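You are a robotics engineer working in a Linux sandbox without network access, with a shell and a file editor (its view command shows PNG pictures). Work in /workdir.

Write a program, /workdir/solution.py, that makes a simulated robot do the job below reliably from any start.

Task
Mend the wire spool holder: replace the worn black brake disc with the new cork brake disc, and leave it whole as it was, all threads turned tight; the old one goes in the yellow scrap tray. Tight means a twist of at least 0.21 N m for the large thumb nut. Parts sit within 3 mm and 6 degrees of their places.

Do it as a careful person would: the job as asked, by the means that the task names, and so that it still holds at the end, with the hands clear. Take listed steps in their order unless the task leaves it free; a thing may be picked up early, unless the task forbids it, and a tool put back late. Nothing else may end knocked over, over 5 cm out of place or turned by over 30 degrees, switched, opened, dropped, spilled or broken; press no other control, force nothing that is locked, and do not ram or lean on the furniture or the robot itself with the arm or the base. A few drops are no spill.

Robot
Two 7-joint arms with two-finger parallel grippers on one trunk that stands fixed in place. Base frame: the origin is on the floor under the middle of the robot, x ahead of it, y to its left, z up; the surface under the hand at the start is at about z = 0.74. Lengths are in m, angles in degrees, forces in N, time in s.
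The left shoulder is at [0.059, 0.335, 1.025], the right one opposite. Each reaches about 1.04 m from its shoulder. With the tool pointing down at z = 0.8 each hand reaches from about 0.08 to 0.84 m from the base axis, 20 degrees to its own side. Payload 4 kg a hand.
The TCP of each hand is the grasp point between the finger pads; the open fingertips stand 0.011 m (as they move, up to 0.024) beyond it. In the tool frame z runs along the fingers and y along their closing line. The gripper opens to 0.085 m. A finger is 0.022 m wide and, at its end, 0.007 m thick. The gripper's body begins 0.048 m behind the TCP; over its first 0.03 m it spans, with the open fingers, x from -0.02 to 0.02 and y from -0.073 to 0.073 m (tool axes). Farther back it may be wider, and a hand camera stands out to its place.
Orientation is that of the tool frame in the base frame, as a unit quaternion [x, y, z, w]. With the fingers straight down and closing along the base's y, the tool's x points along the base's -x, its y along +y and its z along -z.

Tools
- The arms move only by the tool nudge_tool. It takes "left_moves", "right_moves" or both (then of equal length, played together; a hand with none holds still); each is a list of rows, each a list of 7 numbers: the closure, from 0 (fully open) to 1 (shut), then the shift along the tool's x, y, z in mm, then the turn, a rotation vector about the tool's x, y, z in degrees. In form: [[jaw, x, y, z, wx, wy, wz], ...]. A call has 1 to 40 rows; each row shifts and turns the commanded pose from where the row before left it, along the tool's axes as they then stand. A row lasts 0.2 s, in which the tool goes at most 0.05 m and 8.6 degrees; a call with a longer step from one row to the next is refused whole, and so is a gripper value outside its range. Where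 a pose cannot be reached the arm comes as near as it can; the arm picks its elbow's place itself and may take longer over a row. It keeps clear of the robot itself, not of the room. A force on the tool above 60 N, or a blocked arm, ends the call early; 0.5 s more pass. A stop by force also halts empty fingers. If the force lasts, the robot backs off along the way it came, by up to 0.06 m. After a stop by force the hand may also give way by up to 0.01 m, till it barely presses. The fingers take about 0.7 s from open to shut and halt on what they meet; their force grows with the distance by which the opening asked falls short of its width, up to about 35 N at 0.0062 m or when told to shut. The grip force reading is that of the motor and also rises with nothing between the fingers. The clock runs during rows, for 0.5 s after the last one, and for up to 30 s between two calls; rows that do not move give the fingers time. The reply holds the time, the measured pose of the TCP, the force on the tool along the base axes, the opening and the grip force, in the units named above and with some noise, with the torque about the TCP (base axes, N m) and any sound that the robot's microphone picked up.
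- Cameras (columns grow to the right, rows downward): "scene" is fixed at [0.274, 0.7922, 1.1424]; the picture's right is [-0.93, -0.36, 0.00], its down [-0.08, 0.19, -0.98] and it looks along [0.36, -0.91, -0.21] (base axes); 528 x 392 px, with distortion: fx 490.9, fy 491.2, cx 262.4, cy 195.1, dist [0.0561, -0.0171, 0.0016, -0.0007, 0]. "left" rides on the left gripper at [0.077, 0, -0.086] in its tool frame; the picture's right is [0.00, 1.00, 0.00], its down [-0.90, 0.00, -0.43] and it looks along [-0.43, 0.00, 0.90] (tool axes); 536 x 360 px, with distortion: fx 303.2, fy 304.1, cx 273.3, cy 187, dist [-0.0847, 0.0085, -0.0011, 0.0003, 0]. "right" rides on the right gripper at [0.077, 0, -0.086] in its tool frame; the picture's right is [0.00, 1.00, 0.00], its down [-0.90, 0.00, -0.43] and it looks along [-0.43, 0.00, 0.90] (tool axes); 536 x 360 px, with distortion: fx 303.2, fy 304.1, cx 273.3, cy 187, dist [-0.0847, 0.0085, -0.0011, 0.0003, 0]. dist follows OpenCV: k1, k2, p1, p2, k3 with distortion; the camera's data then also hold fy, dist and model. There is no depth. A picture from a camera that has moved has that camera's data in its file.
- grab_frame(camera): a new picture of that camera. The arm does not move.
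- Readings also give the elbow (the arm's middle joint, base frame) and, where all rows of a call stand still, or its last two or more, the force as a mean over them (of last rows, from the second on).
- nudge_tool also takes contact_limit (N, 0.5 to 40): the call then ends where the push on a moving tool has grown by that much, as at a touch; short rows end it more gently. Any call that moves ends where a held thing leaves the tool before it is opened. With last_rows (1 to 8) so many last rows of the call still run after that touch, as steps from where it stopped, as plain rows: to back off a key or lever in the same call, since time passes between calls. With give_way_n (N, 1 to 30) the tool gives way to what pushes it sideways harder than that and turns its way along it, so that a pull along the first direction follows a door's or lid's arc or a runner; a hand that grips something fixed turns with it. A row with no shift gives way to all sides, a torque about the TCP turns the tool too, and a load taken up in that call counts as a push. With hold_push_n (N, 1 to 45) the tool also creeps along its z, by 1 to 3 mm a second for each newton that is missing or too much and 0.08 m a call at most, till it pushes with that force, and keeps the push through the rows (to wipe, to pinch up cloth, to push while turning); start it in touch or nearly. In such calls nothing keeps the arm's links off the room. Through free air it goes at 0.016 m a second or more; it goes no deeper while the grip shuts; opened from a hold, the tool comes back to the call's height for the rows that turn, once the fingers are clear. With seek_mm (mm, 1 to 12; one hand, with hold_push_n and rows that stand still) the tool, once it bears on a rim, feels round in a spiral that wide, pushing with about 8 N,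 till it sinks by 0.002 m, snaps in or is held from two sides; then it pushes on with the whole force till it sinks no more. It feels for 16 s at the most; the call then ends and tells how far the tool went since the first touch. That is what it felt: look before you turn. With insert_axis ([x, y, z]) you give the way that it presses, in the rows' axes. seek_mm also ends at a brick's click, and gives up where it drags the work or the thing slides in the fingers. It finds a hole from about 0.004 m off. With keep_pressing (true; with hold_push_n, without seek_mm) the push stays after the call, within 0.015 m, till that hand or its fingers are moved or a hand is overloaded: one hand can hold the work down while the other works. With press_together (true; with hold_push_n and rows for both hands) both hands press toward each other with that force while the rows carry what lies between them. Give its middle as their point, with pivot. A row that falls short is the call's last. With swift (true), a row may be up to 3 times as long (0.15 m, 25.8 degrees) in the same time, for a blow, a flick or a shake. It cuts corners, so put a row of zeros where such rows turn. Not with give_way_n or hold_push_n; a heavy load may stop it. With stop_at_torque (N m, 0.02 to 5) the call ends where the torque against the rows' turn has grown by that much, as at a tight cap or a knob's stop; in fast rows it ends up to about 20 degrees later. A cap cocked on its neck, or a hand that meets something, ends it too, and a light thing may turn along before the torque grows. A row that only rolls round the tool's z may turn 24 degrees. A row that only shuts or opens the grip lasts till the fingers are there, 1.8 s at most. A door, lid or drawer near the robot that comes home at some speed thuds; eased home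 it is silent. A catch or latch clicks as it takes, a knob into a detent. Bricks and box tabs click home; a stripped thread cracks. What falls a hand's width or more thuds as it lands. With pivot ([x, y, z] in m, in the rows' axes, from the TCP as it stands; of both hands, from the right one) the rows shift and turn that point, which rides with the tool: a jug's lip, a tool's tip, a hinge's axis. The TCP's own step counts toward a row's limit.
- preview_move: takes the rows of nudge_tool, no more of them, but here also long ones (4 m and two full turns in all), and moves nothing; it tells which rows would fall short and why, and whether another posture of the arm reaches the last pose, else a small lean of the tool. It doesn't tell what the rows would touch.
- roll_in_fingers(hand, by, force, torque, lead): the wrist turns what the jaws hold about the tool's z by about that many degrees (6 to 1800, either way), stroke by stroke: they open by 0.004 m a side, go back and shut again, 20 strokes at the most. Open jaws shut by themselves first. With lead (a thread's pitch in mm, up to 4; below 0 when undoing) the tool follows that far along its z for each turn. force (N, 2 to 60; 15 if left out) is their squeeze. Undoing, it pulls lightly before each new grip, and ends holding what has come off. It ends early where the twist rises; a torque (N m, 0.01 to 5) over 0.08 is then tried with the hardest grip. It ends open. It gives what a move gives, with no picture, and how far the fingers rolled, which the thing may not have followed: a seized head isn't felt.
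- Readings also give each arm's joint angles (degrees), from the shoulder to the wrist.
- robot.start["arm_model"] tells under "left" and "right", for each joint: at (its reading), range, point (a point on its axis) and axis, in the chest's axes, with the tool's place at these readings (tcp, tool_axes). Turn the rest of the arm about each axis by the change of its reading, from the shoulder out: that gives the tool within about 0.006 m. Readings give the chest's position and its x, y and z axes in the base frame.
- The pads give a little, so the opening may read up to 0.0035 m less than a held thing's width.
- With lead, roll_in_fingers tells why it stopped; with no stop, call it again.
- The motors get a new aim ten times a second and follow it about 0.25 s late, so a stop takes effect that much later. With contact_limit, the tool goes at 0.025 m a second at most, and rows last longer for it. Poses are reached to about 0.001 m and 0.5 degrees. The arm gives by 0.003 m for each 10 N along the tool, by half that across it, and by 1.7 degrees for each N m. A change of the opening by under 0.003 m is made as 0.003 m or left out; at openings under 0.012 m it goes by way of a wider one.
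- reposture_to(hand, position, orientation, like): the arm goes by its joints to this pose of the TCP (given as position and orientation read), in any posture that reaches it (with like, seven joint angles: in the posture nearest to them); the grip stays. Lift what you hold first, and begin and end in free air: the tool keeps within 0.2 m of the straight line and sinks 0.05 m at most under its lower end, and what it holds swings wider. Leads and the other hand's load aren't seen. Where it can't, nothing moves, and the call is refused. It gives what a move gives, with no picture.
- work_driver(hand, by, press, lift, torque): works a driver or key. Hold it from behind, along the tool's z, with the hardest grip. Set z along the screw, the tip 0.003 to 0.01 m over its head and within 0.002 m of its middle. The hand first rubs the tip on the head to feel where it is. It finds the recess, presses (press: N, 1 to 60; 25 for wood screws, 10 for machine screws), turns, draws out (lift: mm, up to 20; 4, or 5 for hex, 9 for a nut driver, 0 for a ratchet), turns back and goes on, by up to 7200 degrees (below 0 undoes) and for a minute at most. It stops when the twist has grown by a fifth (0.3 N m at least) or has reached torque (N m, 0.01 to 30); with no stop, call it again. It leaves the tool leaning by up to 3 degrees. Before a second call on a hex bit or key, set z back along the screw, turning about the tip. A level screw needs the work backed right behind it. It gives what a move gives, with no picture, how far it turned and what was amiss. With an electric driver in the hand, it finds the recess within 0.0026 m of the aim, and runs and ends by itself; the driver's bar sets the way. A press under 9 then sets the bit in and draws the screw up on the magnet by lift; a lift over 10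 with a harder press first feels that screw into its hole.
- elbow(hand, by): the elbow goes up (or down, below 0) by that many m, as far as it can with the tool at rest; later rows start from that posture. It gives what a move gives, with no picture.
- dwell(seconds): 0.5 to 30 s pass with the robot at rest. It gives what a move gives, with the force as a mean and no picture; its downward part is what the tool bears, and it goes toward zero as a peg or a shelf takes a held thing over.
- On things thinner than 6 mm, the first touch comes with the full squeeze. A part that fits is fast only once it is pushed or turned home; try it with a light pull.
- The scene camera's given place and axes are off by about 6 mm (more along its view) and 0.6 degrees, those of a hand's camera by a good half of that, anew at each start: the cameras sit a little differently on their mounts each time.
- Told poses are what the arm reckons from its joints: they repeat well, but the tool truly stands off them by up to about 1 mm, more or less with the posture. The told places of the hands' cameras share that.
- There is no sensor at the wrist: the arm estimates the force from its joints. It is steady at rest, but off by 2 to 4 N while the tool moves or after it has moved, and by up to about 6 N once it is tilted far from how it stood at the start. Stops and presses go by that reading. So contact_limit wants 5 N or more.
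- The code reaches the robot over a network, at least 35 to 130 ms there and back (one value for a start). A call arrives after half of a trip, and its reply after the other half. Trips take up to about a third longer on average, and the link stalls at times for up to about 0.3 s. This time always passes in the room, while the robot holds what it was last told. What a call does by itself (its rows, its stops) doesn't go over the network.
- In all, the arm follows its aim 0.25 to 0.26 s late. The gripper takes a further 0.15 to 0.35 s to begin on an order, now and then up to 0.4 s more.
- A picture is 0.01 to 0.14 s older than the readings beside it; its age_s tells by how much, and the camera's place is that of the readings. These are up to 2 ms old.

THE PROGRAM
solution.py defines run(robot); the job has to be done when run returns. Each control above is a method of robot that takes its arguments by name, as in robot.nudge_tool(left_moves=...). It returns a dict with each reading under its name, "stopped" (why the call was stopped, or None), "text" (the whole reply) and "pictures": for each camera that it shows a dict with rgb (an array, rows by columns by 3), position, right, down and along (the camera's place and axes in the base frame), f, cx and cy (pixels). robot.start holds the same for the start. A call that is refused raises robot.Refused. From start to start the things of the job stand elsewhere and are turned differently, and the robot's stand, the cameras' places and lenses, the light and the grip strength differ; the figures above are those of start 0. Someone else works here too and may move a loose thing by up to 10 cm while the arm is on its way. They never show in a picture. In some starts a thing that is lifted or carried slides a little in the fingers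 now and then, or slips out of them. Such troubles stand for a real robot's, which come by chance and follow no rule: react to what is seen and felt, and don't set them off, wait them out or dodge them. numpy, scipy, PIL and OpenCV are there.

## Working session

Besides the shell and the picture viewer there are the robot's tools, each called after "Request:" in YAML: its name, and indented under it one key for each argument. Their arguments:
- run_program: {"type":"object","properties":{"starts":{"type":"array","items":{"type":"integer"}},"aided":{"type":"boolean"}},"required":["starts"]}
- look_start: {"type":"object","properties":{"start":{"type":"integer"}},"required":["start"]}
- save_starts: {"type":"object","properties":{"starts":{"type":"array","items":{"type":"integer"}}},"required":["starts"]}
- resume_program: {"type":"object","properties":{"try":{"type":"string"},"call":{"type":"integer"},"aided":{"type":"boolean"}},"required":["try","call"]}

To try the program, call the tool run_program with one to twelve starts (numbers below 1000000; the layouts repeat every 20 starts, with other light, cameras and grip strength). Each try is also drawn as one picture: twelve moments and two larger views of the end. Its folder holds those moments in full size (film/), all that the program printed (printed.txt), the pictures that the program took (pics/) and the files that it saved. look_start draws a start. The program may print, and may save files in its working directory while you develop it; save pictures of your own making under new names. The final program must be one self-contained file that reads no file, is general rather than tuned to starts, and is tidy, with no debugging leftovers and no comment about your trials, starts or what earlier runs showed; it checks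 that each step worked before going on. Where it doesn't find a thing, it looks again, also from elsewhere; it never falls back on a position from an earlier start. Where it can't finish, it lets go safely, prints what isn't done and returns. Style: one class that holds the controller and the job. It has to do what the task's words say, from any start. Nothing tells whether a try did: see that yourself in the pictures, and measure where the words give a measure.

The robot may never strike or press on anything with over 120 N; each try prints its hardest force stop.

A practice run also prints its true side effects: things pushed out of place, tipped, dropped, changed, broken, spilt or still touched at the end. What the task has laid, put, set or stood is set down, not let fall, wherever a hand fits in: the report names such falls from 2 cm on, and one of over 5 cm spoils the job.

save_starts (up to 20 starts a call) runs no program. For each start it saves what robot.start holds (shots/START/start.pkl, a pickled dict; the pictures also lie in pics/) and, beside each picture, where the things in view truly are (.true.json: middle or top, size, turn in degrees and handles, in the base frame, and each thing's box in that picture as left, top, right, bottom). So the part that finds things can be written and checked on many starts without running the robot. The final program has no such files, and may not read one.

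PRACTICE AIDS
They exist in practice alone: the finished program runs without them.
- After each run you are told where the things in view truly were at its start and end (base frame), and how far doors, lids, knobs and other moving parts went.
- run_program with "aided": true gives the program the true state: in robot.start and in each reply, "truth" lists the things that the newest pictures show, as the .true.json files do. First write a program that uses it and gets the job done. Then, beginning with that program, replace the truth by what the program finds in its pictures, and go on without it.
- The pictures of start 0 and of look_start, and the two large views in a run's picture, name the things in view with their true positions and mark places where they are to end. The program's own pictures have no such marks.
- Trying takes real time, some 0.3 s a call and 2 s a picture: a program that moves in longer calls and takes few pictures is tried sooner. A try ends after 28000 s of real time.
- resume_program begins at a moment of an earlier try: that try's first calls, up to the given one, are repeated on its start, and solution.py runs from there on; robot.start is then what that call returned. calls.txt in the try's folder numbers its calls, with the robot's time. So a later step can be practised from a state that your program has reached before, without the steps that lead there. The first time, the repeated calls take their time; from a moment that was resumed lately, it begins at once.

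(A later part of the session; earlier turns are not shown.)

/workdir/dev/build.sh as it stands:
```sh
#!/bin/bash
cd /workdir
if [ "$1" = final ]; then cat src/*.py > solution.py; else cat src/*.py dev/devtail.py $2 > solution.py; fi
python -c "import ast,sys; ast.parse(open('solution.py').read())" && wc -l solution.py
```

```bash
cd /workdir && ls src dev && dev/build.sh final && cp solution.py dev/final_v5.py && wc solution.py && python -m pyflakes solution.py; python -c "import ast;ast.parse(open('solution.py').read())"; diff dev/final_v4.py dev/final_v5.py | head -300
```

```text
dev:
all.py
base.py
build.sh
cal.pkl
col.py
colplot.py
colstat.py
cover.py
cover2.py
devtail.py
drop.py
drop2.py
e1.py
e2.py
e3.py
e4.py
e5.py
e6.py
e7.py
ed.py
final_v1.py
final_v2.py
final_v3.py
final_v4.py
fp.py
fp2.py
fresh.py
hand.py
job1.py
js.py
mkres.py
mos.py
pics_at.py
plan8.py
plan_test.py
pm.py
png.py
r1.py
r2.py
r3.py
res.py
short.py
slide.py
src_before_fix
src_v3
src_v4
src_v5
tail.py
th.py
th2.py
th3.py
top.py
twist.py
twist2.py
v1.py
v2.py
v3.py
v4.py
v5.py
vt.py

src:
00_head.py
10_arm.py
15_shapes.py
20_see.py
30_plan.py
40_hand.py
50_job.py
1545 solution.py
 1545  9024 80697 solution.py
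25a26,27
> END_GAP = 0.05              # how far past the board's ends the bench is taken for clear
> END_SLOPE = 1.5             # how much farther that reaches for the height over the bench
86,87c88,89
< SURE = 0.52             # the same for a thing at a new place
< HELD_WELL = 0.65        # the same for a part that has not slid in the fingers
---
> SURE = 0.50             # the same for a thing at a new place
> BEYOND_DOUBT = 0.65     # the same for a fit that needs no second picture or try
130a133
>         self.retaken = set()            # the parts that were put back once for a better grip
319a323,327
>     @staticmethod
>     def landing(name):
>         """Where a part's underside comes to rest when it is laid on the stack: for the nut, at its thread's start."""
>         return PARTS[name].seat + THREAD_TURNS * PITCH * (name == "nut")
> 
355,356c363,368
<         """How far points are from the leaflet, which leans away and may stand anywhere unseen behind the board."""
<         feet = points - LEAFLET_SLOPE * (points[..., 2:] - BENCH_Z) * self.level(self.board.yaw + 90.0)
---
>         """How far points are from the leaflet and other things, which may stand wherever the bench was not seen."""
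>         heights = points[..., 2] - BENCH_Z
>         feet = points - LEAFLET_SLOPE * heights[..., None] * self.level(self.board.yaw + 90.0)
>         along, across = self.local(self.board, feet).T
>         presumed = np.minimum(self.board.half[0] + END_GAP + END_SLOPE * heights - np.abs(along),
>                               self.board.half[1] + LEAFLET_GAP - across)
358,359c370
<         return np.maximum(self.board.half[1] + LEAFLET_GAP - self.local(self.board, feet)[..., 1],
<                           self.bench.free[tuple(cells.astype(int).T)])
---
>         return np.maximum(presumed, self.bench.free[tuple(cells.astype(int).T)])
710a722,724
>         if self.tray and pose.at[2] < TRAY_RIM_Z and self.within(self.tray, TRAY_HALF + 0.003, pose.at):
>             if not self.within(self.tray, TRAY_HALF - 0.006, pose.at):
>                 return False
769c783,784
<         return pose if pose and pose.support > SURE and self.vacant(name, pose) else None
---
>         enough = SURE if len(views) > 1 else BEYOND_DOUBT
>         return pose if pose and pose.support > enough and self.vacant(name, pose) else None
986c1001
<         if near.support > HELD_WELL:
---
>         if near.support > BEYOND_DOUBT:
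998c1013
<         """Measures where the part sits in the fingers; returns by how much that differs, or None if it is not seen."""
---
>         """Measures where the part sits in the fingers; returns whether it is seen there."""
1001c1016
<             return None
---
>             return False
1006c1021,1027
<         return pose.at - before.at
---
>         return True
> 
>     def held_poorly(self):
>         """Whether the part has slid so far that the fingers may lose it on the way."""
>         name = self.held.name
>         slid = np.linalg.norm(self.grasp_at(name, self.in_hand(), self.heading, self.tilt) - self.pose()[0])
>         return slid > np.clip(0.3 * self.height(name), 0.003, 0.008)
1125c1146
<             seen = self.check_hold(self.look()) is not None
---
>             seen = self.check_hold(self.look())
1191,1192c1212,1213
<     def lower_onto_spindle(self, heading, rest):
<         """Threads the part in the hand over the spindle, down to where its underside should come to rest."""
---
>     def lower_onto_spindle(self, heading):
>         """Threads the part in the hand over the spindle, down to where it comes to rest."""
1199c1220
<             return self.in_hand().at[2] - self.height(name) / 2 - rest
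---
>             return self.in_hand().at[2] - self.height(name) / 2 - self.landing(name)
1203,1205c1224
<         slid = self.check_hold(view)
<         most = [0.004, 0.004, min(0.4 * self.height(name), 0.012)]
<         if slid is None or (np.abs(slid) > most).any() or self.lean(self.in_hand()) > 5:
---
>         if not self.check_hold(view) or self.lean(self.in_hand()) > 5:
1207c1226
<             raise RuntimeError(f"the {name} has slid in the fingers")
---
>             raise RuntimeError(f"the {name} is not upright in the fingers")
1217c1236
<             if gap() > 0.003:
---
>             if not -0.006 <= gap() <= 0.003:
1227,1229c1246,1249
<     def put_on(self, name):
<         self.pick(name)
<         self.lower_onto_spindle(self.heading_for(name, self.seated(name), SLANT), PARTS[name].seat)
---
>     def put_on(self):
>         """Lays the part in the hand on the stack and sees that it sits there."""
>         name, tilt = self.held.name, self.tilt_for(self.held.name)
>         self.lower_onto_spindle(self.heading_for(name, self.seated(name), tilt))
1233c1253
<         if not self.find_on_spindle(self.look_at_holder(SLANT), name, PARTS[name].seat):
---
>         if not self.find_on_spindle(self.look_at_holder(tilt), name, self.landing(name)):
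1287c1307
<         self.lower_onto_spindle(STROKE[1], PARTS["nut"].seat + THREAD_TURNS * PITCH)
---
>         self.lower_onto_spindle(STROKE[1])
1289a1310,1315
>         centred = self.grasp_at("nut", self.resting("nut", self.holder.at, self.landing("nut")), STROKE[1], 0.0)
>         if np.linalg.norm(self.pose()[0] - centred) > 0.003:
>             self.open_to(PARTS["nut"].width + PLAY)
>             self.move(centred, step=0.005)
>             self.settle()
>             self.open_to(0.0)
1393c1419,1422
<         if name == "worn disc":
---
>         if self.held_poorly() and self.lean(self.in_hand()) <= 5 and name not in self.retaken:
>             self.retaken.add(name)
>             self.put_on()
>         elif name == "worn disc":
1418,1420c1447,1450
<     def find_fallen(self, name):
<         """Looks for a part on the spindle, and else closely at all that may be it from the lookouts."""
<         def find(view):
---
>     def find_anywhere(self, name):
>         """Looks closely at all that may be a part, from lookout to lookout, until it is found."""
>         examined = []
>         for view in self.lookouts():
1428c1458
<             return None
---
>         raise RuntimeError(f"the {name} is not in sight")
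1429a1460,1461
>     def find_fallen(self, name):
>         """Looks for a part on the spindle, and else all over the bench."""
1431,1433c1463,1464
<         view, examined = self.look_at_holder(SLANT), []
<         rests = [PARTS[name].seat] + [PARTS[name].seat + THREAD_TURNS * PITCH] * (name == "nut")
<         if any(self.find_on_spindle(view, name, rest) for rest in rests):
---
>         view = self.look_at_holder(SLANT)
>         if any(self.find_on_spindle(view, name, rest) for rest in {PARTS[name].seat, self.landing(name)}):
1437c1468
<             self.loose[name] = self.find_on_spindle(view, name, SHOULDER_Z) or self.search(name, find)
---
>             self.loose[name] = self.find_on_spindle(view, name, SHOULDER_Z) or self.find_anywhere(name)
1463c1494,1495
<             self.put_on(MENDED[len(self.stack)])
---
>             self.pick(MENDED[len(self.stack)])
>             self.put_on()
python3.13: No module named pyflakes
```

Request:
run_program:
  starts: [122,123,124,125,126]

```text
start 122: the program ran to its end; ended at 778 s after 449 calls; force stops 0; side effects: none; picture: runs/042_start122/film.png
truly, at the start (base frame, m): spool holder foot middle [0.551, 0.076, 0.831], turned -116.0 degrees; cork brake disc middle [0.489, 0.253, 0.756], turned -27.0 degrees; brass carrier plate middle [0.551, 0.076, 0.8], turned -116.0 degrees; small blue spool middle [0.551, 0.076, 0.831], turned -116.0 degrees; red clamp collar middle [0.551, 0.076, 0.864], turned -116.0 degrees; brake spring middle [0.551, 0.076, 0.882], turned -116.0 degrees; large thumb nut middle [0.551, 0.076, 0.9], turned -116.0 degrees; worn black brake disc middle [0.551, 0.076, 0.792], turned -116.0 degrees; scrap tray top [0.595, -0.122, 0.756], turned -88.0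 degrees; yellow scrap tray middle [0.595, -0.122, 0.764], turned -88.0 degrees; spool holder board middle [0.588, 0.068, 0.746], turned -88.0 degrees
truly, at the end (base frame, m): spool holder foot middle [0.551, 0.076, 0.831], turned -116.0 degrees; cork brake disc middle [0.552, 0.076, 0.792], turned -26.0 degrees; brass carrier plate middle [0.551, 0.076, 0.8], turned -116.0 degrees; small blue spool middle [0.551, 0.076, 0.831], turned -126.0 degrees; red clamp collar middle [0.552, 0.077, 0.864], turned -116.0 degrees; brake spring middle [0.552, 0.077, 0.882], turned -115.0 degrees; large thumb nut middle [0.551, 0.076, 0.9], turned -67.0 degrees; worn black brake disc middle [0.594, -0.122, 0.76], turned -125.0 degrees; scrap tray top [0.595, -0.124, 0.756], turned -88.0 degrees; spool holder board middle [0.588, 0.068, 0.746], turned -88.0 degrees
The cork disc is fitted, the nut is tight and the worn disc lies in the tray.

start 123: the program ran to its end; ended at 793 s after 454 calls; force stops 0; side effects: none; picture: runs/042_start123/film.png
truly, at the start (base frame, m): spool holder foot middle [0.548, 0.069, 0.831], turned -69.0 degrees; cork brake disc middle [0.433, 0.205, 0.756], turned -114.0 degrees; brass carrier plate middle [0.548, 0.069, 0.8], turned -69.0 degrees; small blue spool middle [0.548, 0.069, 0.831], turned -69.0 degrees; red clamp collar middle [0.548, 0.069, 0.864], turned -69.0 degrees; brake spring middle [0.548, 0.069, 0.882], turned -69.0 degrees; large thumb nut middle [0.548, 0.069, 0.9], turned -69.0 degrees; worn black brake disc middle [0.548, 0.069, 0.792], turned -69.0 degrees; scrap tray top [0.551, -0.128, 0.756], turned -89.0 degrees; yellow scrap tray middle [0.551, -0.128, 0.764], turned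 -89.0 degrees; spool holder board middle [0.547, 0.062, 0.746], turned -89.0 degrees
truly, at the end (base frame, m): spool holder foot middle [0.548, 0.069, 0.831], turned -69.0 degrees; cork brake disc middle [0.548, 0.068, 0.792], turned -114.0 degrees; brass carrier plate middle [0.549, 0.069, 0.8], turned -73.0 degrees; small blue spool middle [0.548, 0.069, 0.831], turned -70.0 degrees; red clamp collar middle [0.548, 0.069, 0.864], turned -70.0 degrees; brake spring middle [0.548, 0.069, 0.882], turned -68.0 degrees; large thumb nut middle [0.548, 0.069, 0.9], turned -16.0 degrees; worn black brake disc middle [0.552, -0.125, 0.76], turned -75.0 degrees; scrap tray top [0.552, -0.129, 0.756], turned -89.0 degrees; spool holder board middle [0.547, 0.062, 0.746], turned -89.0 degrees
The cork disc is fitted, the nut is tight and the worn disc lies in the tray.

start 124: the program ran to its end; ended at 739 s after 430 calls; force stops 0; side effects: none; picture: runs/042_start124/film.png
truly, at the start (base frame, m): spool holder foot middle [0.611, 0.056, 0.831], turned -56.0 degrees; cork brake disc middle [0.634, 0.251, 0.756], turned -108.0 degrees; brass carrier plate middle [0.611, 0.056, 0.8], turned -56.0 degrees; small blue spool middle [0.611, 0.056, 0.831], turned -56.0 degrees; red clamp collar middle [0.611, 0.056, 0.864], turned -56.0 degrees; brake spring middle [0.611, 0.056, 0.882], turned -56.0 degrees; large thumb nut middle [0.611, 0.056, 0.9], turned -56.0 degrees; worn black brake disc middle [0.611, 0.056, 0.792], turned -56.0 degrees; scrap tray top [0.588, -0.157, 0.756], turned -90.0 degrees
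truly, at the end (base frame, m): spool holder foot middle [0.612, 0.055, 0.831], turned -56.0 degrees; cork brake disc middle [0.612, 0.055, 0.792], turned -107.0 degrees; brass carrier plate middle [0.612, 0.055, 0.8], turned -55.0 degrees; small blue spool middle [0.612, 0.055, 0.831], turned -56.0 degrees; red clamp collar middle [0.612, 0.055, 0.864], turned -66.0 degrees; brake spring middle [0.612, 0.055, 0.882], turned -57.0 degrees; large thumb nut middle [0.612, 0.055, 0.9], turned 3.0 degrees; worn black brake disc middle [0.588, -0.157, 0.76], turned -54.0 degrees; scrap tray top [0.589, -0.159, 0.756], turned -90.0 degrees; spool holder board middle [0.587, 0.032, 0.746], turned -90.0 degrees
The cork disc is fitted, the nut is tight and the worn disc lies in the tray.

start 125: the program ran to its end; ended at 845 s after 488 calls; force stops 0; side effects: none; picture: runs/042_start125/film.png
truly, at the start (base frame, m): spool holder foot middle [0.464, 0.103, 0.831], turned -78.0 degrees; cork brake disc middle [0.479, 0.3, 0.756], turned 73.0 degrees; brass carrier plate middle [0.464, 0.103, 0.8], turned -78.0 degrees; small blue spool middle [0.464, 0.103, 0.831], turned -78.0 degrees; red clamp collar middle [0.464, 0.103, 0.864], turned -78.0 degrees; brake spring middle [0.464, 0.103, 0.882], turned -78.0 degrees; large thumb nut middle [0.464, 0.103, 0.9], turned -78.0 degrees; worn black brake disc middle [0.464, 0.103, 0.792], turned -78.0 degrees; scrap tray top [0.446, -0.078, 0.756], turned -95.0 degrees; yellow scrap tray middle [0.446, -0.078, 0.764], turned -95.0 degrees; spool holder board middle [0.461, 0.112, 0.746], turned -95.0 degrees
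truly, at the end (base frame, m): spool holder foot middle [0.464, 0.103, 0.831], turned -78.0 degrees; cork brake disc middle [0.465, 0.103, 0.792], turned 73.0 degrees; brass carrier plate middle [0.465, 0.102, 0.8], turned -76.0 degrees; small blue spool middle [0.465, 0.103, 0.831], turned -76.0 degrees; red clamp collar middle [0.465, 0.103, 0.864], turned -76.0 degrees; brake spring middle [0.464, 0.103, 0.882], turned -69.0 degrees; large thumb nut middle [0.464, 0.103, 0.9], turned -17.0 degrees; worn black brake disc middle [0.445, -0.074, 0.76], turned -65.0 degrees; scrap tray top [0.446, -0.078, 0.756], turned -95.0 degrees; spool holder board middle [0.461, 0.112, 0.746], turned -95.0 degrees; yellow scrap tray middle [0.446, -0.078, 0.764], turned -95.0 degrees; spool holder leaflet middle [0.825, 0.168, 0.873], turned -98.0 degrees
The cork disc is fitted, the nut is tight and the worn disc lies in the tray.

start 126: the program ran to its end; ended at 791 s after 464 calls; force stops 0; side effects: none; picture: runs/042_start126/film.png
truly, at the start (base frame, m): spool holder foot middle [0.575, 0.091, 0.831], turned -127.0 degrees; cork brake disc middle [0.548, 0.238, 0.756], turned -110.0 degrees; brass carrier plate middle [0.575, 0.091, 0.8], turned -127.0 degrees; small blue spool middle [0.575, 0.091, 0.831], turned -127.0 degrees; red clamp collar middle [0.575, 0.091, 0.864], turned -127.0 degrees; brake spring middle [0.575, 0.091, 0.882], turned -127.0 degrees; large thumb nut middle [0.575, 0.091, 0.9], turned -127.0 degrees; worn black brake disc middle [0.575, 0.091, 0.792], turned -127.0 degrees; scrap tray top [0.593, -0.124, 0.756], turned -92.0 degrees
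truly, at the end (base frame, m): spool holder foot middle [0.575, 0.091, 0.831], turned -127.0 degrees; cork brake disc middle [0.575, 0.09, 0.792], turned -109.0 degrees; brass carrier plate middle [0.575, 0.09, 0.8], turned -126.0 degrees; small blue spool middle [0.574, 0.091, 0.831], turned -136.0 degrees; red clamp collar middle [0.575, 0.091, 0.864], turned -137.0 degrees; brake spring middle [0.575, 0.091, 0.882], turned -126.0 degrees; large thumb nut middle [0.575, 0.091, 0.9], turned -73.0 degrees; worn black brake disc middle [0.594, -0.124, 0.76], turned -128.0 degrees; scrap tray top [0.594, -0.127, 0.756], turned -92.0 degrees; spool holder board middle [0.599, 0.066, 0.746], turned -92.0 degrees
The cork disc is fitted, the nut is tight and the worn disc lies in the tray.
```

```bash
cd /workdir && cmp solution.py dev/final_v5.py && for s in 122 123 124 125 126; do echo == $s; cat runs/042_start$s/printed.txt; tail -3 runs/042_start$s/calls.txt | cut -c1-200; done
```

```text
== 122
The cork disc is fitted, the nut is tight and the worn disc lies in the tray.
447 776.5 s nudge_tool
448 777.6 s dwell
449 777.6 s grab_frame
== 123
The cork disc is fitted, the nut is tight and the worn disc lies in the tray.
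452 791.5 s nudge_tool
453 792.6 s dwell
454 792.7 s grab_frame
== 124
The cork disc is fitted, the nut is tight and the worn disc lies in the tray.
428 737.6 s nudge_tool
429 738.6 s dwell
430 738.7 s grab_frame
== 125
The cork disc is fitted, the nut is tight and the worn disc lies in the tray.
486 843.4 s nudge_tool
487 844.4 s dwell
488 844.5 s grab_frame
== 126
The cork disc is fitted, the nut is tight and the worn disc lies in the tray.
462 790.0 s nudge_tool
463 791.1 s dwell
464 791.2 s grab_frame
```

View /workdir/runs/042_start125/film.png

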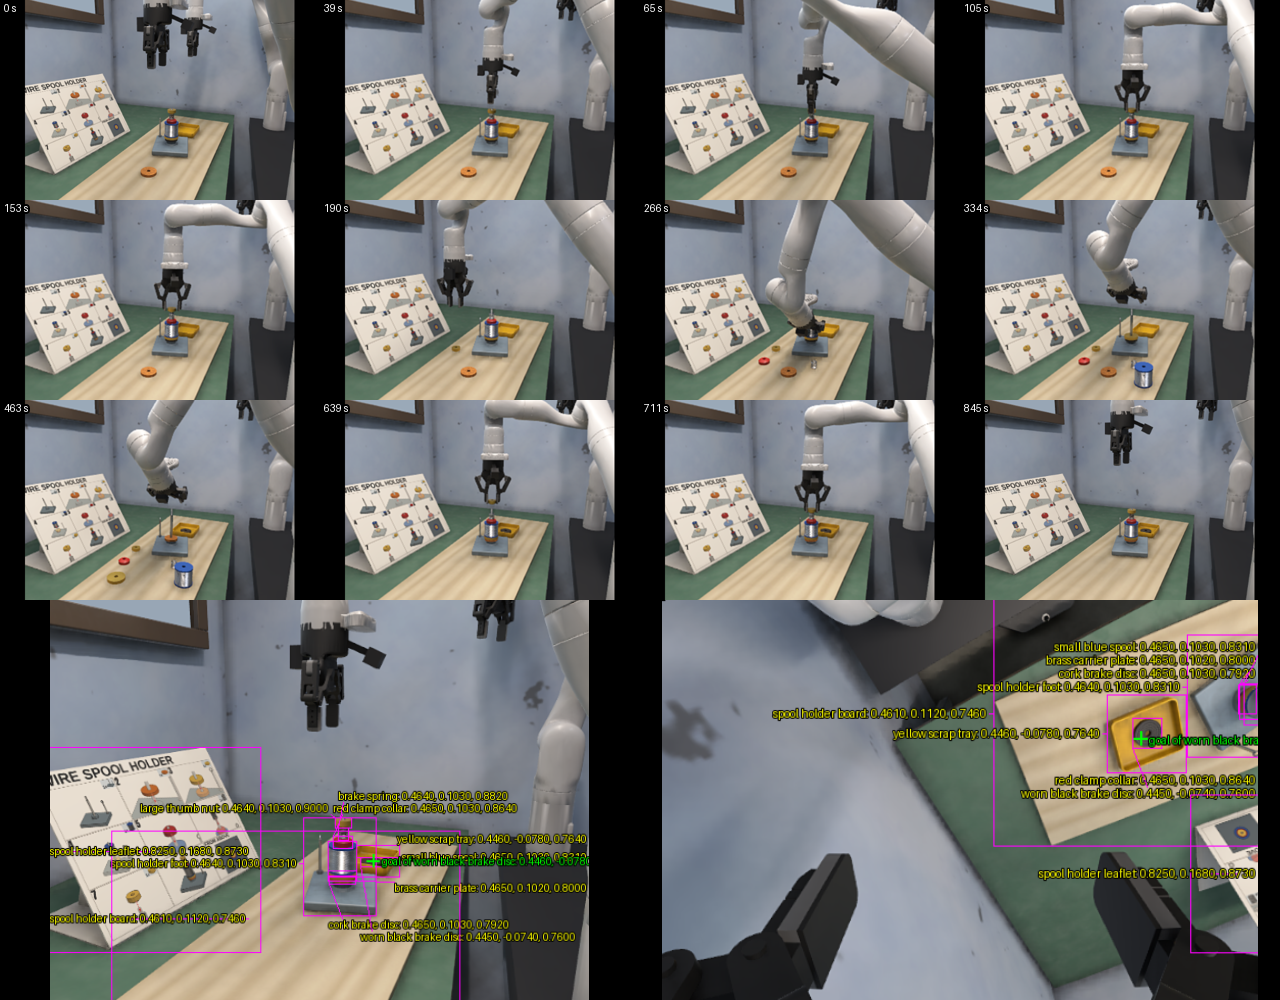

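Request:
run_program:
  starts: [127,128,129,130,131]

```text
start 127: the program ran to its end; ended at 830 s after 467 calls; force stops 0; side effects: none; picture: runs/043_start127/film.png
truly, at the start (base frame, m): spool holder foot middle [0.683, 0.238, 0.831], turned -76.0 degrees; cork brake disc middle [0.53, 0.283, 0.756], turned 51.0 degrees; brass carrier plate middle [0.683, 0.238, 0.8], turned -76.0 degrees; small blue spool middle [0.683, 0.238, 0.831], turned -76.0 degrees; red clamp collar middle [0.683, 0.238, 0.864], turned -76.0 degrees; brake spring middle [0.683, 0.238, 0.882], turned -76.0 degrees; large thumb nut middle [0.683, 0.238, 0.9], turned -76.0 degrees; worn black brake disc middle [0.683, 0.238, 0.792], turned -76.0 degrees; scrap tray top [0.633, 0.015, 0.756], turned -87.0 degrees; yellow scrap tray middle [0.633, 0.015, 0.764], turned -87.0 degrees
truly, at the end (base frame, m): spool holder foot middle [0.683, 0.238, 0.831], turned -76.0 degrees; cork brake disc middle [0.683, 0.238, 0.792], turned 58.0 degrees; brass carrier plate middle [0.683, 0.238, 0.8], turned -70.0 degrees; small blue spool middle [0.684, 0.238, 0.831], turned -66.0 degrees; red clamp collar middle [0.684, 0.238, 0.864], turned -72.0 degrees; brake spring middle [0.684, 0.238, 0.882], turned -69.0 degrees; large thumb nut middle [0.683, 0.238, 0.9], turned -16.0 degrees; worn black brake disc middle [0.633, 0.017, 0.76], turned -86.0 degrees; scrap tray top [0.633, 0.014, 0.756], turned -87.0 degrees; spool holder board middle [0.621, 0.205, 0.746], turned -87.0 degrees; yellow scrap tray middle [0.633, 0.014, 0.764], turned -87.0 degrees
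The cork disc is fitted, the nut is tight and the worn disc lies in the tray.

start 128: the program ran to its end; ended at 783 s after 444 calls; force stops 0; side effects: none; picture: runs/043_start128/film.png
truly, at the start (base frame, m): spool holder foot middle [0.642, 0.02, 0.831], turned -92.0 degrees; cork brake disc middle [0.759, -0.005, 0.756], turned 34.0 degrees; brass carrier plate middle [0.642, 0.02, 0.8], turned -92.0 degrees; small blue spool middle [0.642, 0.02, 0.831], turned -92.0 degrees; red clamp collar middle [0.642, 0.02, 0.864], turned -92.0 degrees; brake spring middle [0.642, 0.02, 0.882], turned -92.0 degrees; large thumb nut middle [0.642, 0.02, 0.9], turned -92.0 degrees; worn black brake disc middle [0.642, 0.02, 0.792], turned -92.0 degrees; scrap tray top [0.685, -0.134, 0.756], turned -89.0 degrees; yellow scrap tray middle [0.685, -0.134, 0.764], turned -89.0 degrees
truly, at the end (base frame, m): spool holder foot middle [0.642, 0.02, 0.831], turned -92.0 degrees; cork brake disc middle [0.643, 0.019, 0.792], turned 34.0 degrees; brass carrier plate middle [0.643, 0.019, 0.8], turned -92.0 degrees; small blue spool middle [0.643, 0.019, 0.831], turned -92.0 degrees; red clamp collar middle [0.643, 0.019, 0.864], turned -92.0 degrees; brake spring middle [0.643, 0.019, 0.882], turned -102.0 degrees; large thumb nut middle [0.642, 0.02, 0.9], turned -36.0 degrees; worn black brake disc middle [0.685, -0.133, 0.76], turned -33.0 degrees; scrap tray top [0.688, -0.135, 0.756], turned -89.0 degrees; spool holder board middle [0.682, 0.056, 0.746], turned -89.0 degrees
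The cork disc is fitted, the nut is tight and the worn disc lies in the tray.

start 129: the program ran to its end; ended at 786 s after 458 calls; force stops 0; side effects: none; picture: runs/043_start129/film.png
truly, at the start (base frame, m): spool holder foot middle [0.454, 0.082, 0.831], turned -92.0 degrees; cork brake disc middle [0.418, 0.317, 0.756], turned 140.0 degrees; brass carrier plate middle [0.454, 0.082, 0.8], turned -92.0 degrees; small blue spool middle [0.454, 0.082, 0.831], turned -92.0 degrees; red clamp collar middle [0.454, 0.082, 0.864], turned -92.0 degrees; brake spring middle [0.454, 0.082, 0.882], turned -92.0 degrees; large thumb nut middle [0.454, 0.082, 0.9], turned -92.0 degrees; worn black brake disc middle [0.454, 0.082, 0.792], turned -92.0 degrees; scrap tray top [0.481, -0.12, 0.756], turned -89.0 degrees; yellow scrap tray middle [0.481, -0.12, 0.764], turned -89.0 degrees; spool holder board middle [0.478, 0.07, 0.746], turned -89.0 degrees
truly, at the end (base frame, m): spool holder foot middle [0.454, 0.082, 0.831], turned -92.0 degrees; cork brake disc middle [0.455, 0.082, 0.792], turned 138.0 degrees; brass carrier plate middle [0.455, 0.082, 0.8], turned -83.0 degrees; small blue spool middle [0.455, 0.082, 0.831], turned -93.0 degrees; red clamp collar middle [0.455, 0.082, 0.864], turned -94.0 degrees; brake spring middle [0.454, 0.081, 0.882], turned -93.0 degrees; large thumb nut middle [0.454, 0.082, 0.9], turned -38.0 degrees; worn black brake disc middle [0.481, -0.121, 0.76], turned -95.0 degrees; scrap tray top [0.481, -0.122, 0.756], turned -89.0 degrees; spool holder board middle [0.478, 0.07, 0.746], turned -89.0 degrees; spool holder leaflet middle [0.83, 0.098, 0.873], turned -93.0 degrees; yellow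 scrap tray middle [0.481, -0.122, 0.764], turned -89.0 degrees
The cork disc is fitted, the nut is tight and the worn disc lies in the tray.

start 130: the program ran to its end; ended at 809 s after 471 calls; force stops 0; side effects: none; picture: runs/043_start130/film.png
truly, at the start (base frame, m): spool holder foot middle [0.603, 0.154, 0.831], turned -140.0 degrees; cork brake disc middle [0.541, 0.354, 0.756], turned -161.0 degrees; brass carrier plate middle [0.603, 0.154, 0.8], turned -140.0 degrees; small blue spool middle [0.603, 0.154, 0.831], turned -140.0 degrees; red clamp collar middle [0.603, 0.154, 0.864], turned -140.0 degrees; brake spring middle [0.603, 0.154, 0.882], turned -140.0 degrees; large thumb nut middle [0.603, 0.154, 0.9], turned -140.0 degrees; worn black brake disc middle [0.603, 0.154, 0.792], turned -140.0 degrees; scrap tray top [0.605, -0.049, 0.756], turned -90.0 degrees; yellow scrap tray middle [0.605, -0.049, 0.764], turned -90.0 degrees
truly, at the end (base frame, m): spool holder foot middle [0.603, 0.154, 0.831], turned -140.0 degrees; cork brake disc middle [0.603, 0.154, 0.792], turned -165.0 degrees; brass carrier plate middle [0.604, 0.154, 0.8], turned -136.0 degrees; small blue spool middle [0.603, 0.154, 0.831], turned -131.0 degrees; red clamp collar middle [0.604, 0.154, 0.864], turned -150.0 degrees; brake spring middle [0.604, 0.153, 0.882], turned -141.0 degrees; large thumb nut middle [0.603, 0.154, 0.9], turned -78.0 degrees; worn black brake disc middle [0.605, -0.047, 0.76], turned -154.0 degrees; scrap tray top [0.605, -0.05, 0.756], turned -90.0 degrees; spool holder board middle [0.604, 0.141, 0.746], turned -90.0 degrees; yellow scrap tray middle [0.605, -0.05, 0.764], turned -90.0 degrees
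Setback: the nut slipped out of the fingers.
The cork disc is fitted, the nut is tight and the worn disc lies in the tray.

start 131: the program ran to its end; ended at 805 s after 449 calls; force stops 0; side effects: none; picture: runs/043_start131/film.png
truly, at the start (base frame, m): spool holder foot middle [0.627, 0.009, 0.831], turned -69.0 degrees; cork brake disc middle [0.731, 0.145, 0.756], turned 92.0 degrees; brass carrier plate middle [0.627, 0.009, 0.8], turned -69.0 degrees; small blue spool middle [0.627, 0.009, 0.831], turned -69.0 degrees; red clamp collar middle [0.627, 0.009, 0.864], turned -69.0 degrees; brake spring middle [0.627, 0.009, 0.882], turned -69.0 degrees; large thumb nut middle [0.627, 0.009, 0.9], turned -69.0 degrees; worn black brake disc middle [0.627, 0.009, 0.792], turned -69.0 degrees; scrap tray top [0.659, -0.184, 0.756], turned -89.0 degrees; yellow scrap tray middle [0.659, -0.184, 0.764], turned -89.0 degrees
truly, at the end (base frame, m): spool holder foot middle [0.627, 0.009, 0.831], turned -69.0 degrees; cork brake disc middle [0.627, 0.009, 0.792], turned 72.0 degrees; brass carrier plate middle [0.628, 0.009, 0.8], turned -61.0 degrees; small blue spool middle [0.627, 0.009, 0.831], turned -70.0 degrees; red clamp collar middle [0.628, 0.009, 0.864], turned -70.0 degrees; brake spring middle [0.628, 0.009, 0.882], turned -69.0 degrees; large thumb nut middle [0.627, 0.009, 0.9], turned -11.0 degrees; worn black brake disc middle [0.659, -0.184, 0.76], turned -74.0 degrees; scrap tray top [0.659, -0.184, 0.756], turned -89.0 degrees; spool holder board middle [0.657, 0.006, 0.746], turned -89.0 degrees
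The cork disc is fitted, the nut is tight and the worn disc lies in the tray.
```

```bash
cd /workdir && cmp solution.py dev/final_v5.py && ls runs/043_start130 && cat runs/043_start130/printed.txt && grep -n -i -E "open\(|pickle|truth|debug|TODO|imwrite|np\.save|print\(|^class |^def |^import|^from" solution.py; grep -n -i -E "trial|earlier run|start [0-9]" solution.py; sed -n 1,135p solution.py
```

```text
calls.txt
film
film.png
pics
printed.txt
solution.py
Setback: the nut slipped out of the fingers.
The cork disc is fitted, the nut is tight and the worn disc lies in the tray.
5:from the left hand's camera, by fitting the known shapes to the edges in its pictures.
10:from contextlib import suppress
11:from types import SimpleNamespace
13:import cv2
14:import numpy as np
15:from scipy.spatial.transform import Rotation
117:class SpoolHolderRepair:
1513:            print(f"While letting go: {trouble}.")
1518:        print("Not done: " + "; ".join(left or ["the last check"]) + ".")
1530:                    print("The cork disc is fitted, the nut is tight and the worn disc lies in the tray.")
1534:                print(f"Setback: {trouble}.")
1544:def run(robot):
"""Replace the worn brake disc of a wire spool holder.

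The left arm undoes the thumb nut, lays the parts of the stack out on the board, puts the worn disc
in the scrap tray, builds the stack up again on the cork disc and tightens the nut. All places come
from the left hand's camera, by fitting the known shapes to the edges in its pictures.

Lengths are in m and angles in degrees. The tool's orientation is a heading (where the camera's side
of the hand faces, about the base's z) and a tilt (how far the fingers lean that way from straight down).
"""
from contextlib import suppress
from types import SimpleNamespace

import cv2
import numpy as np
from scipy.spatial.transform import Rotation

UP = np.array([0.0, 0.0, 1.0])
FLAT = np.array([1.0, 1.0, 0.0])
SIDEWAYS = np.eye(3)[:2]

# The workplace.
BENCH_Z = 0.740
BOARD_Z = BENCH_Z + 0.012
LEAFLET_GAP = 0.025         # the least distance from the board to the leaflet behind it
LEAFLET_SLOPE = 0.33        # the least by which the leaflet leans back for its height
END_GAP = 0.05              # how far past the board's ends the bench is taken for clear
END_SLOPE = 1.5             # how much farther that reaches for the height over the bench
TRAY_HALF = np.array([0.06, 0.05])
TRAY_FLOOR_Z = BOARD_Z + 0.004
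TRAY_RIM_Z = BOARD_Z + 0.024
FOOT_HALF = np.array([0.0748, 0.0646])
FOOT_Z = BOARD_Z + 0.020
FOOT_BEVEL = 0.003
POST_AT = np.array([0.060, 0.050])
POST_Z = BOARD_Z + 0.115
SHOULDER_Z = BOARD_Z + 0.135
TIP_Z = BOARD_Z + 0.158
PITCH = 0.00125
THREAD_TURNS = 6.0
TWISTS = (0.35, 0.30)       # N m, asked in turn until the nut bears one
LAST_TWIST = 0.45           # N m, asked after that, since the arm only estimates the twist

# Round things. outline: (radius, height) from the underside up; seat: the underside's height on the
# holder; width: what the fingers close on; lift: the least height of the fingers over the underside.
PARTS = {
    "nut": SimpleNamespace(
        outline=[(0.0095, 0), (0.0095, 0.004), (0.01585, 0.004), (0.01585, 0.014)],
        hole=0.004, seat=BOARD_Z + 0.141, width=0.032, lift=0.002),
    "spring": SimpleNamespace(
        outline=[(0.0095, 0), (0.0095, 0.022)],
        hole=0.0078, seat=BOARD_Z + 0.119, width=0.019, lift=0.002),
    "collar": SimpleNamespace(
        outline=[(0.0189, 0), (0.0189, 0.0085), (0.010, 0.014)],
        hole=0.0054, seat=BOARD_Z + 0.105, width=0.038, lift=0.001),
    "spool": SimpleNamespace(
        outline=[(0.0269, 0), (0.0269, 0.004), (0.025, 0.004), (0.025, 0.048), (0.0269, 0.048), (0.0269, 0.052)],
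        hole=0.0054, seat=BOARD_Z + 0.053, width=0.054, lift=0.002),
    "plate": SimpleNamespace(
        outline=[(0.027, 0), (0.027, 0.009)],
        hole=0.0054, seat=BOARD_Z + 0.044, width=0.054, lift=0.001),
    "worn disc": SimpleNamespace(
        outline=[(0.0249, 0), (0.0249, 0.008)],
        hole=0.0054, seat=BOARD_Z + 0.036, width=0.050, lift=0.001),
    "cork disc": SimpleNamespace(
        outline=[(0.0249, 0), (0.0249, 0.008)],
        hole=0.0054, seat=BOARD_Z + 0.036, width=0.050, lift=0.001),
    "spindle": SimpleNamespace(
        outline=[(0.018, 0), (0.018, 0.016), (0.005, 0.016), (0.005, 0.114),
                 (0.004, 0.115), (0.004, 0.137), (0.0029, 0.138)],
        hole=0, seat=FOOT_Z),
    "post": SimpleNamespace(outline=[(0.0025, 0), (0.0025, 0.075)], hole=0, seat=FOOT_Z),
}
MENDED = ["cork disc", "plate", "spool", "collar", "spring", "nut"]
ONE_WAY_UP = ("nut", "collar")

# Colours as log(red / green) and log(blue / green), less those of the board, and how much they vary.
BRASS = [(0.08, -0.52, 0.1), (-0.03, -0.35, 0.1), (-0.1, -0.18, 0.06)]      # from dull to gleaming
TINTS = {
    "board": [(0.0, 0.0, 0.05)], "bench": [(-0.33, 0.02, 0.08)], "foot": [(-0.17, 0.24, 0.06)],
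    "tray": [(0.17, -0.98, 0.2)], "nut": BRASS, "spring": [(-0.05, 0.14, 0.06)],
    "collar": [(0.9, 0.1, 0.25)], "spool": [(-0.42, 0.69, 0.2)], "plate": BRASS,
    "worn disc": [(-0.04, 0.15, 0.07)], "cork disc": [(0.33, -0.45, 0.12)],
}
CELL = 0.002
GRID = np.stack(np.meshgrid(np.arange(0.15, 1.1, CELL), np.arange(-0.55, 0.8, CELL), [0.0]), -1)[:, :, 0]
EDGE = 0.03             # the least contrast that counts as an edge
BORNE_OUT = 0.45        # the share of a shape's edges that a picture has to show
SURE = 0.50             # the same for a thing at a new place
BEYOND_DOUBT = 0.65     # the same for a fit that needs no second picture or try
STRAY = 0.13            # how far from its last place a part is looked for in a single picture

# The hand.
FULL_OPENING = 0.0855
PAD_HALF = 0.011
KNUCKLE = np.array([[x, y, z] for x in (-0.02, 0.02) for y, z in ((0.06, -0.065), (0.008, -0.08))])
PLAY = 0.012            # how much wider than a part the fingers open round it
SLANT = 55.0            # the tilt at which the spindle passes in front of the hand and its camera
TRAY_TILTS = (42.0, 35.0, 28.0)     # the tilts at which the fingers' links clear the tray's rim
TILTS = (-45.0, 65.0)   # the tilts at which the hand clears the board
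HEADINGS = np.arange(-180.0, 91.0, 10.0)
HOME_HEADING = -90.0
STROKE = (-170.0, 110.0)
HOME_JOINTS = [0, 25, -25, 65, 10, 90, 150]
RIGHT_HAND_ASIDE = np.array([0.22, -0.34, 1.28])
OVER_Z = TIP_Z + 0.04
LOOKOUT_Z = 1.09
LOOKOUTS = [                        # x, y, heading, tilt
    (0.48, 0.18, -180.0, 0.0), (0.36, 0.05, -180.0, 0.0), (0.5, -0.05, -150.0, -10.0), (0.48, 0.45, -150.0, 0.0),
    (0.55, 0.3, -90.0, 25.0), (0.6, 0.1, -90.0, 10.0), (0.62, 0.12, 0.0, 35.0)]
CLOSE_LOOKS = [                     # heading, tilt, and how far past the place the TCP stands
    (-170.0, 0.0, 0.06), (-60.0, 0.0, 0.06), (50.0, 0.0, 0.06), (-5.0, 0.0, 0.06), (-115.0, 0.0, 0.06),
    (10.0, 35.0, -0.07), (-45.0, 35.0, -0.07), (-100.0, 35.0, -0.07)]
STILL = [0.0] * 6
MOST_SETBACKS = 12


class SpoolHolderRepair:
    """The controller of the arms and the job. A step that does not work raises RuntimeError."""

    def __init__(self, robot):
        self.robot = robot
        self.reading = dict(robot.start)
        self.aim = self.pose()
        self.heading, self.tilt, self.jaw = -180.0, 0.0, 0.0
        self.mount = np.zeros(6)        # how far the camera sits from its told place: shift and turn
        self.white = None               # the board's colour in this light
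        self.holder = self.board = self.tray = None
        self.bench = SimpleNamespace(seen=np.zeros(GRID.shape[:2], np.uint8), free=np.zeros(GRID.shape[:2]))
        self.stack = ["worn disc"] + MENDED[1:]
        self.loose = {}                 # the parts off the spindle, as last seen
        self.fallen = set()             # those of them that may lie anywhere and any way up
        self.held = None                # the part in the fingers, in the tool's frame
        self.retaken = set()            # the parts that were put back once for a better grip
        self.tight = False
        self.favoured = HOME_HEADING    # the heading to work at where there is a choice
```

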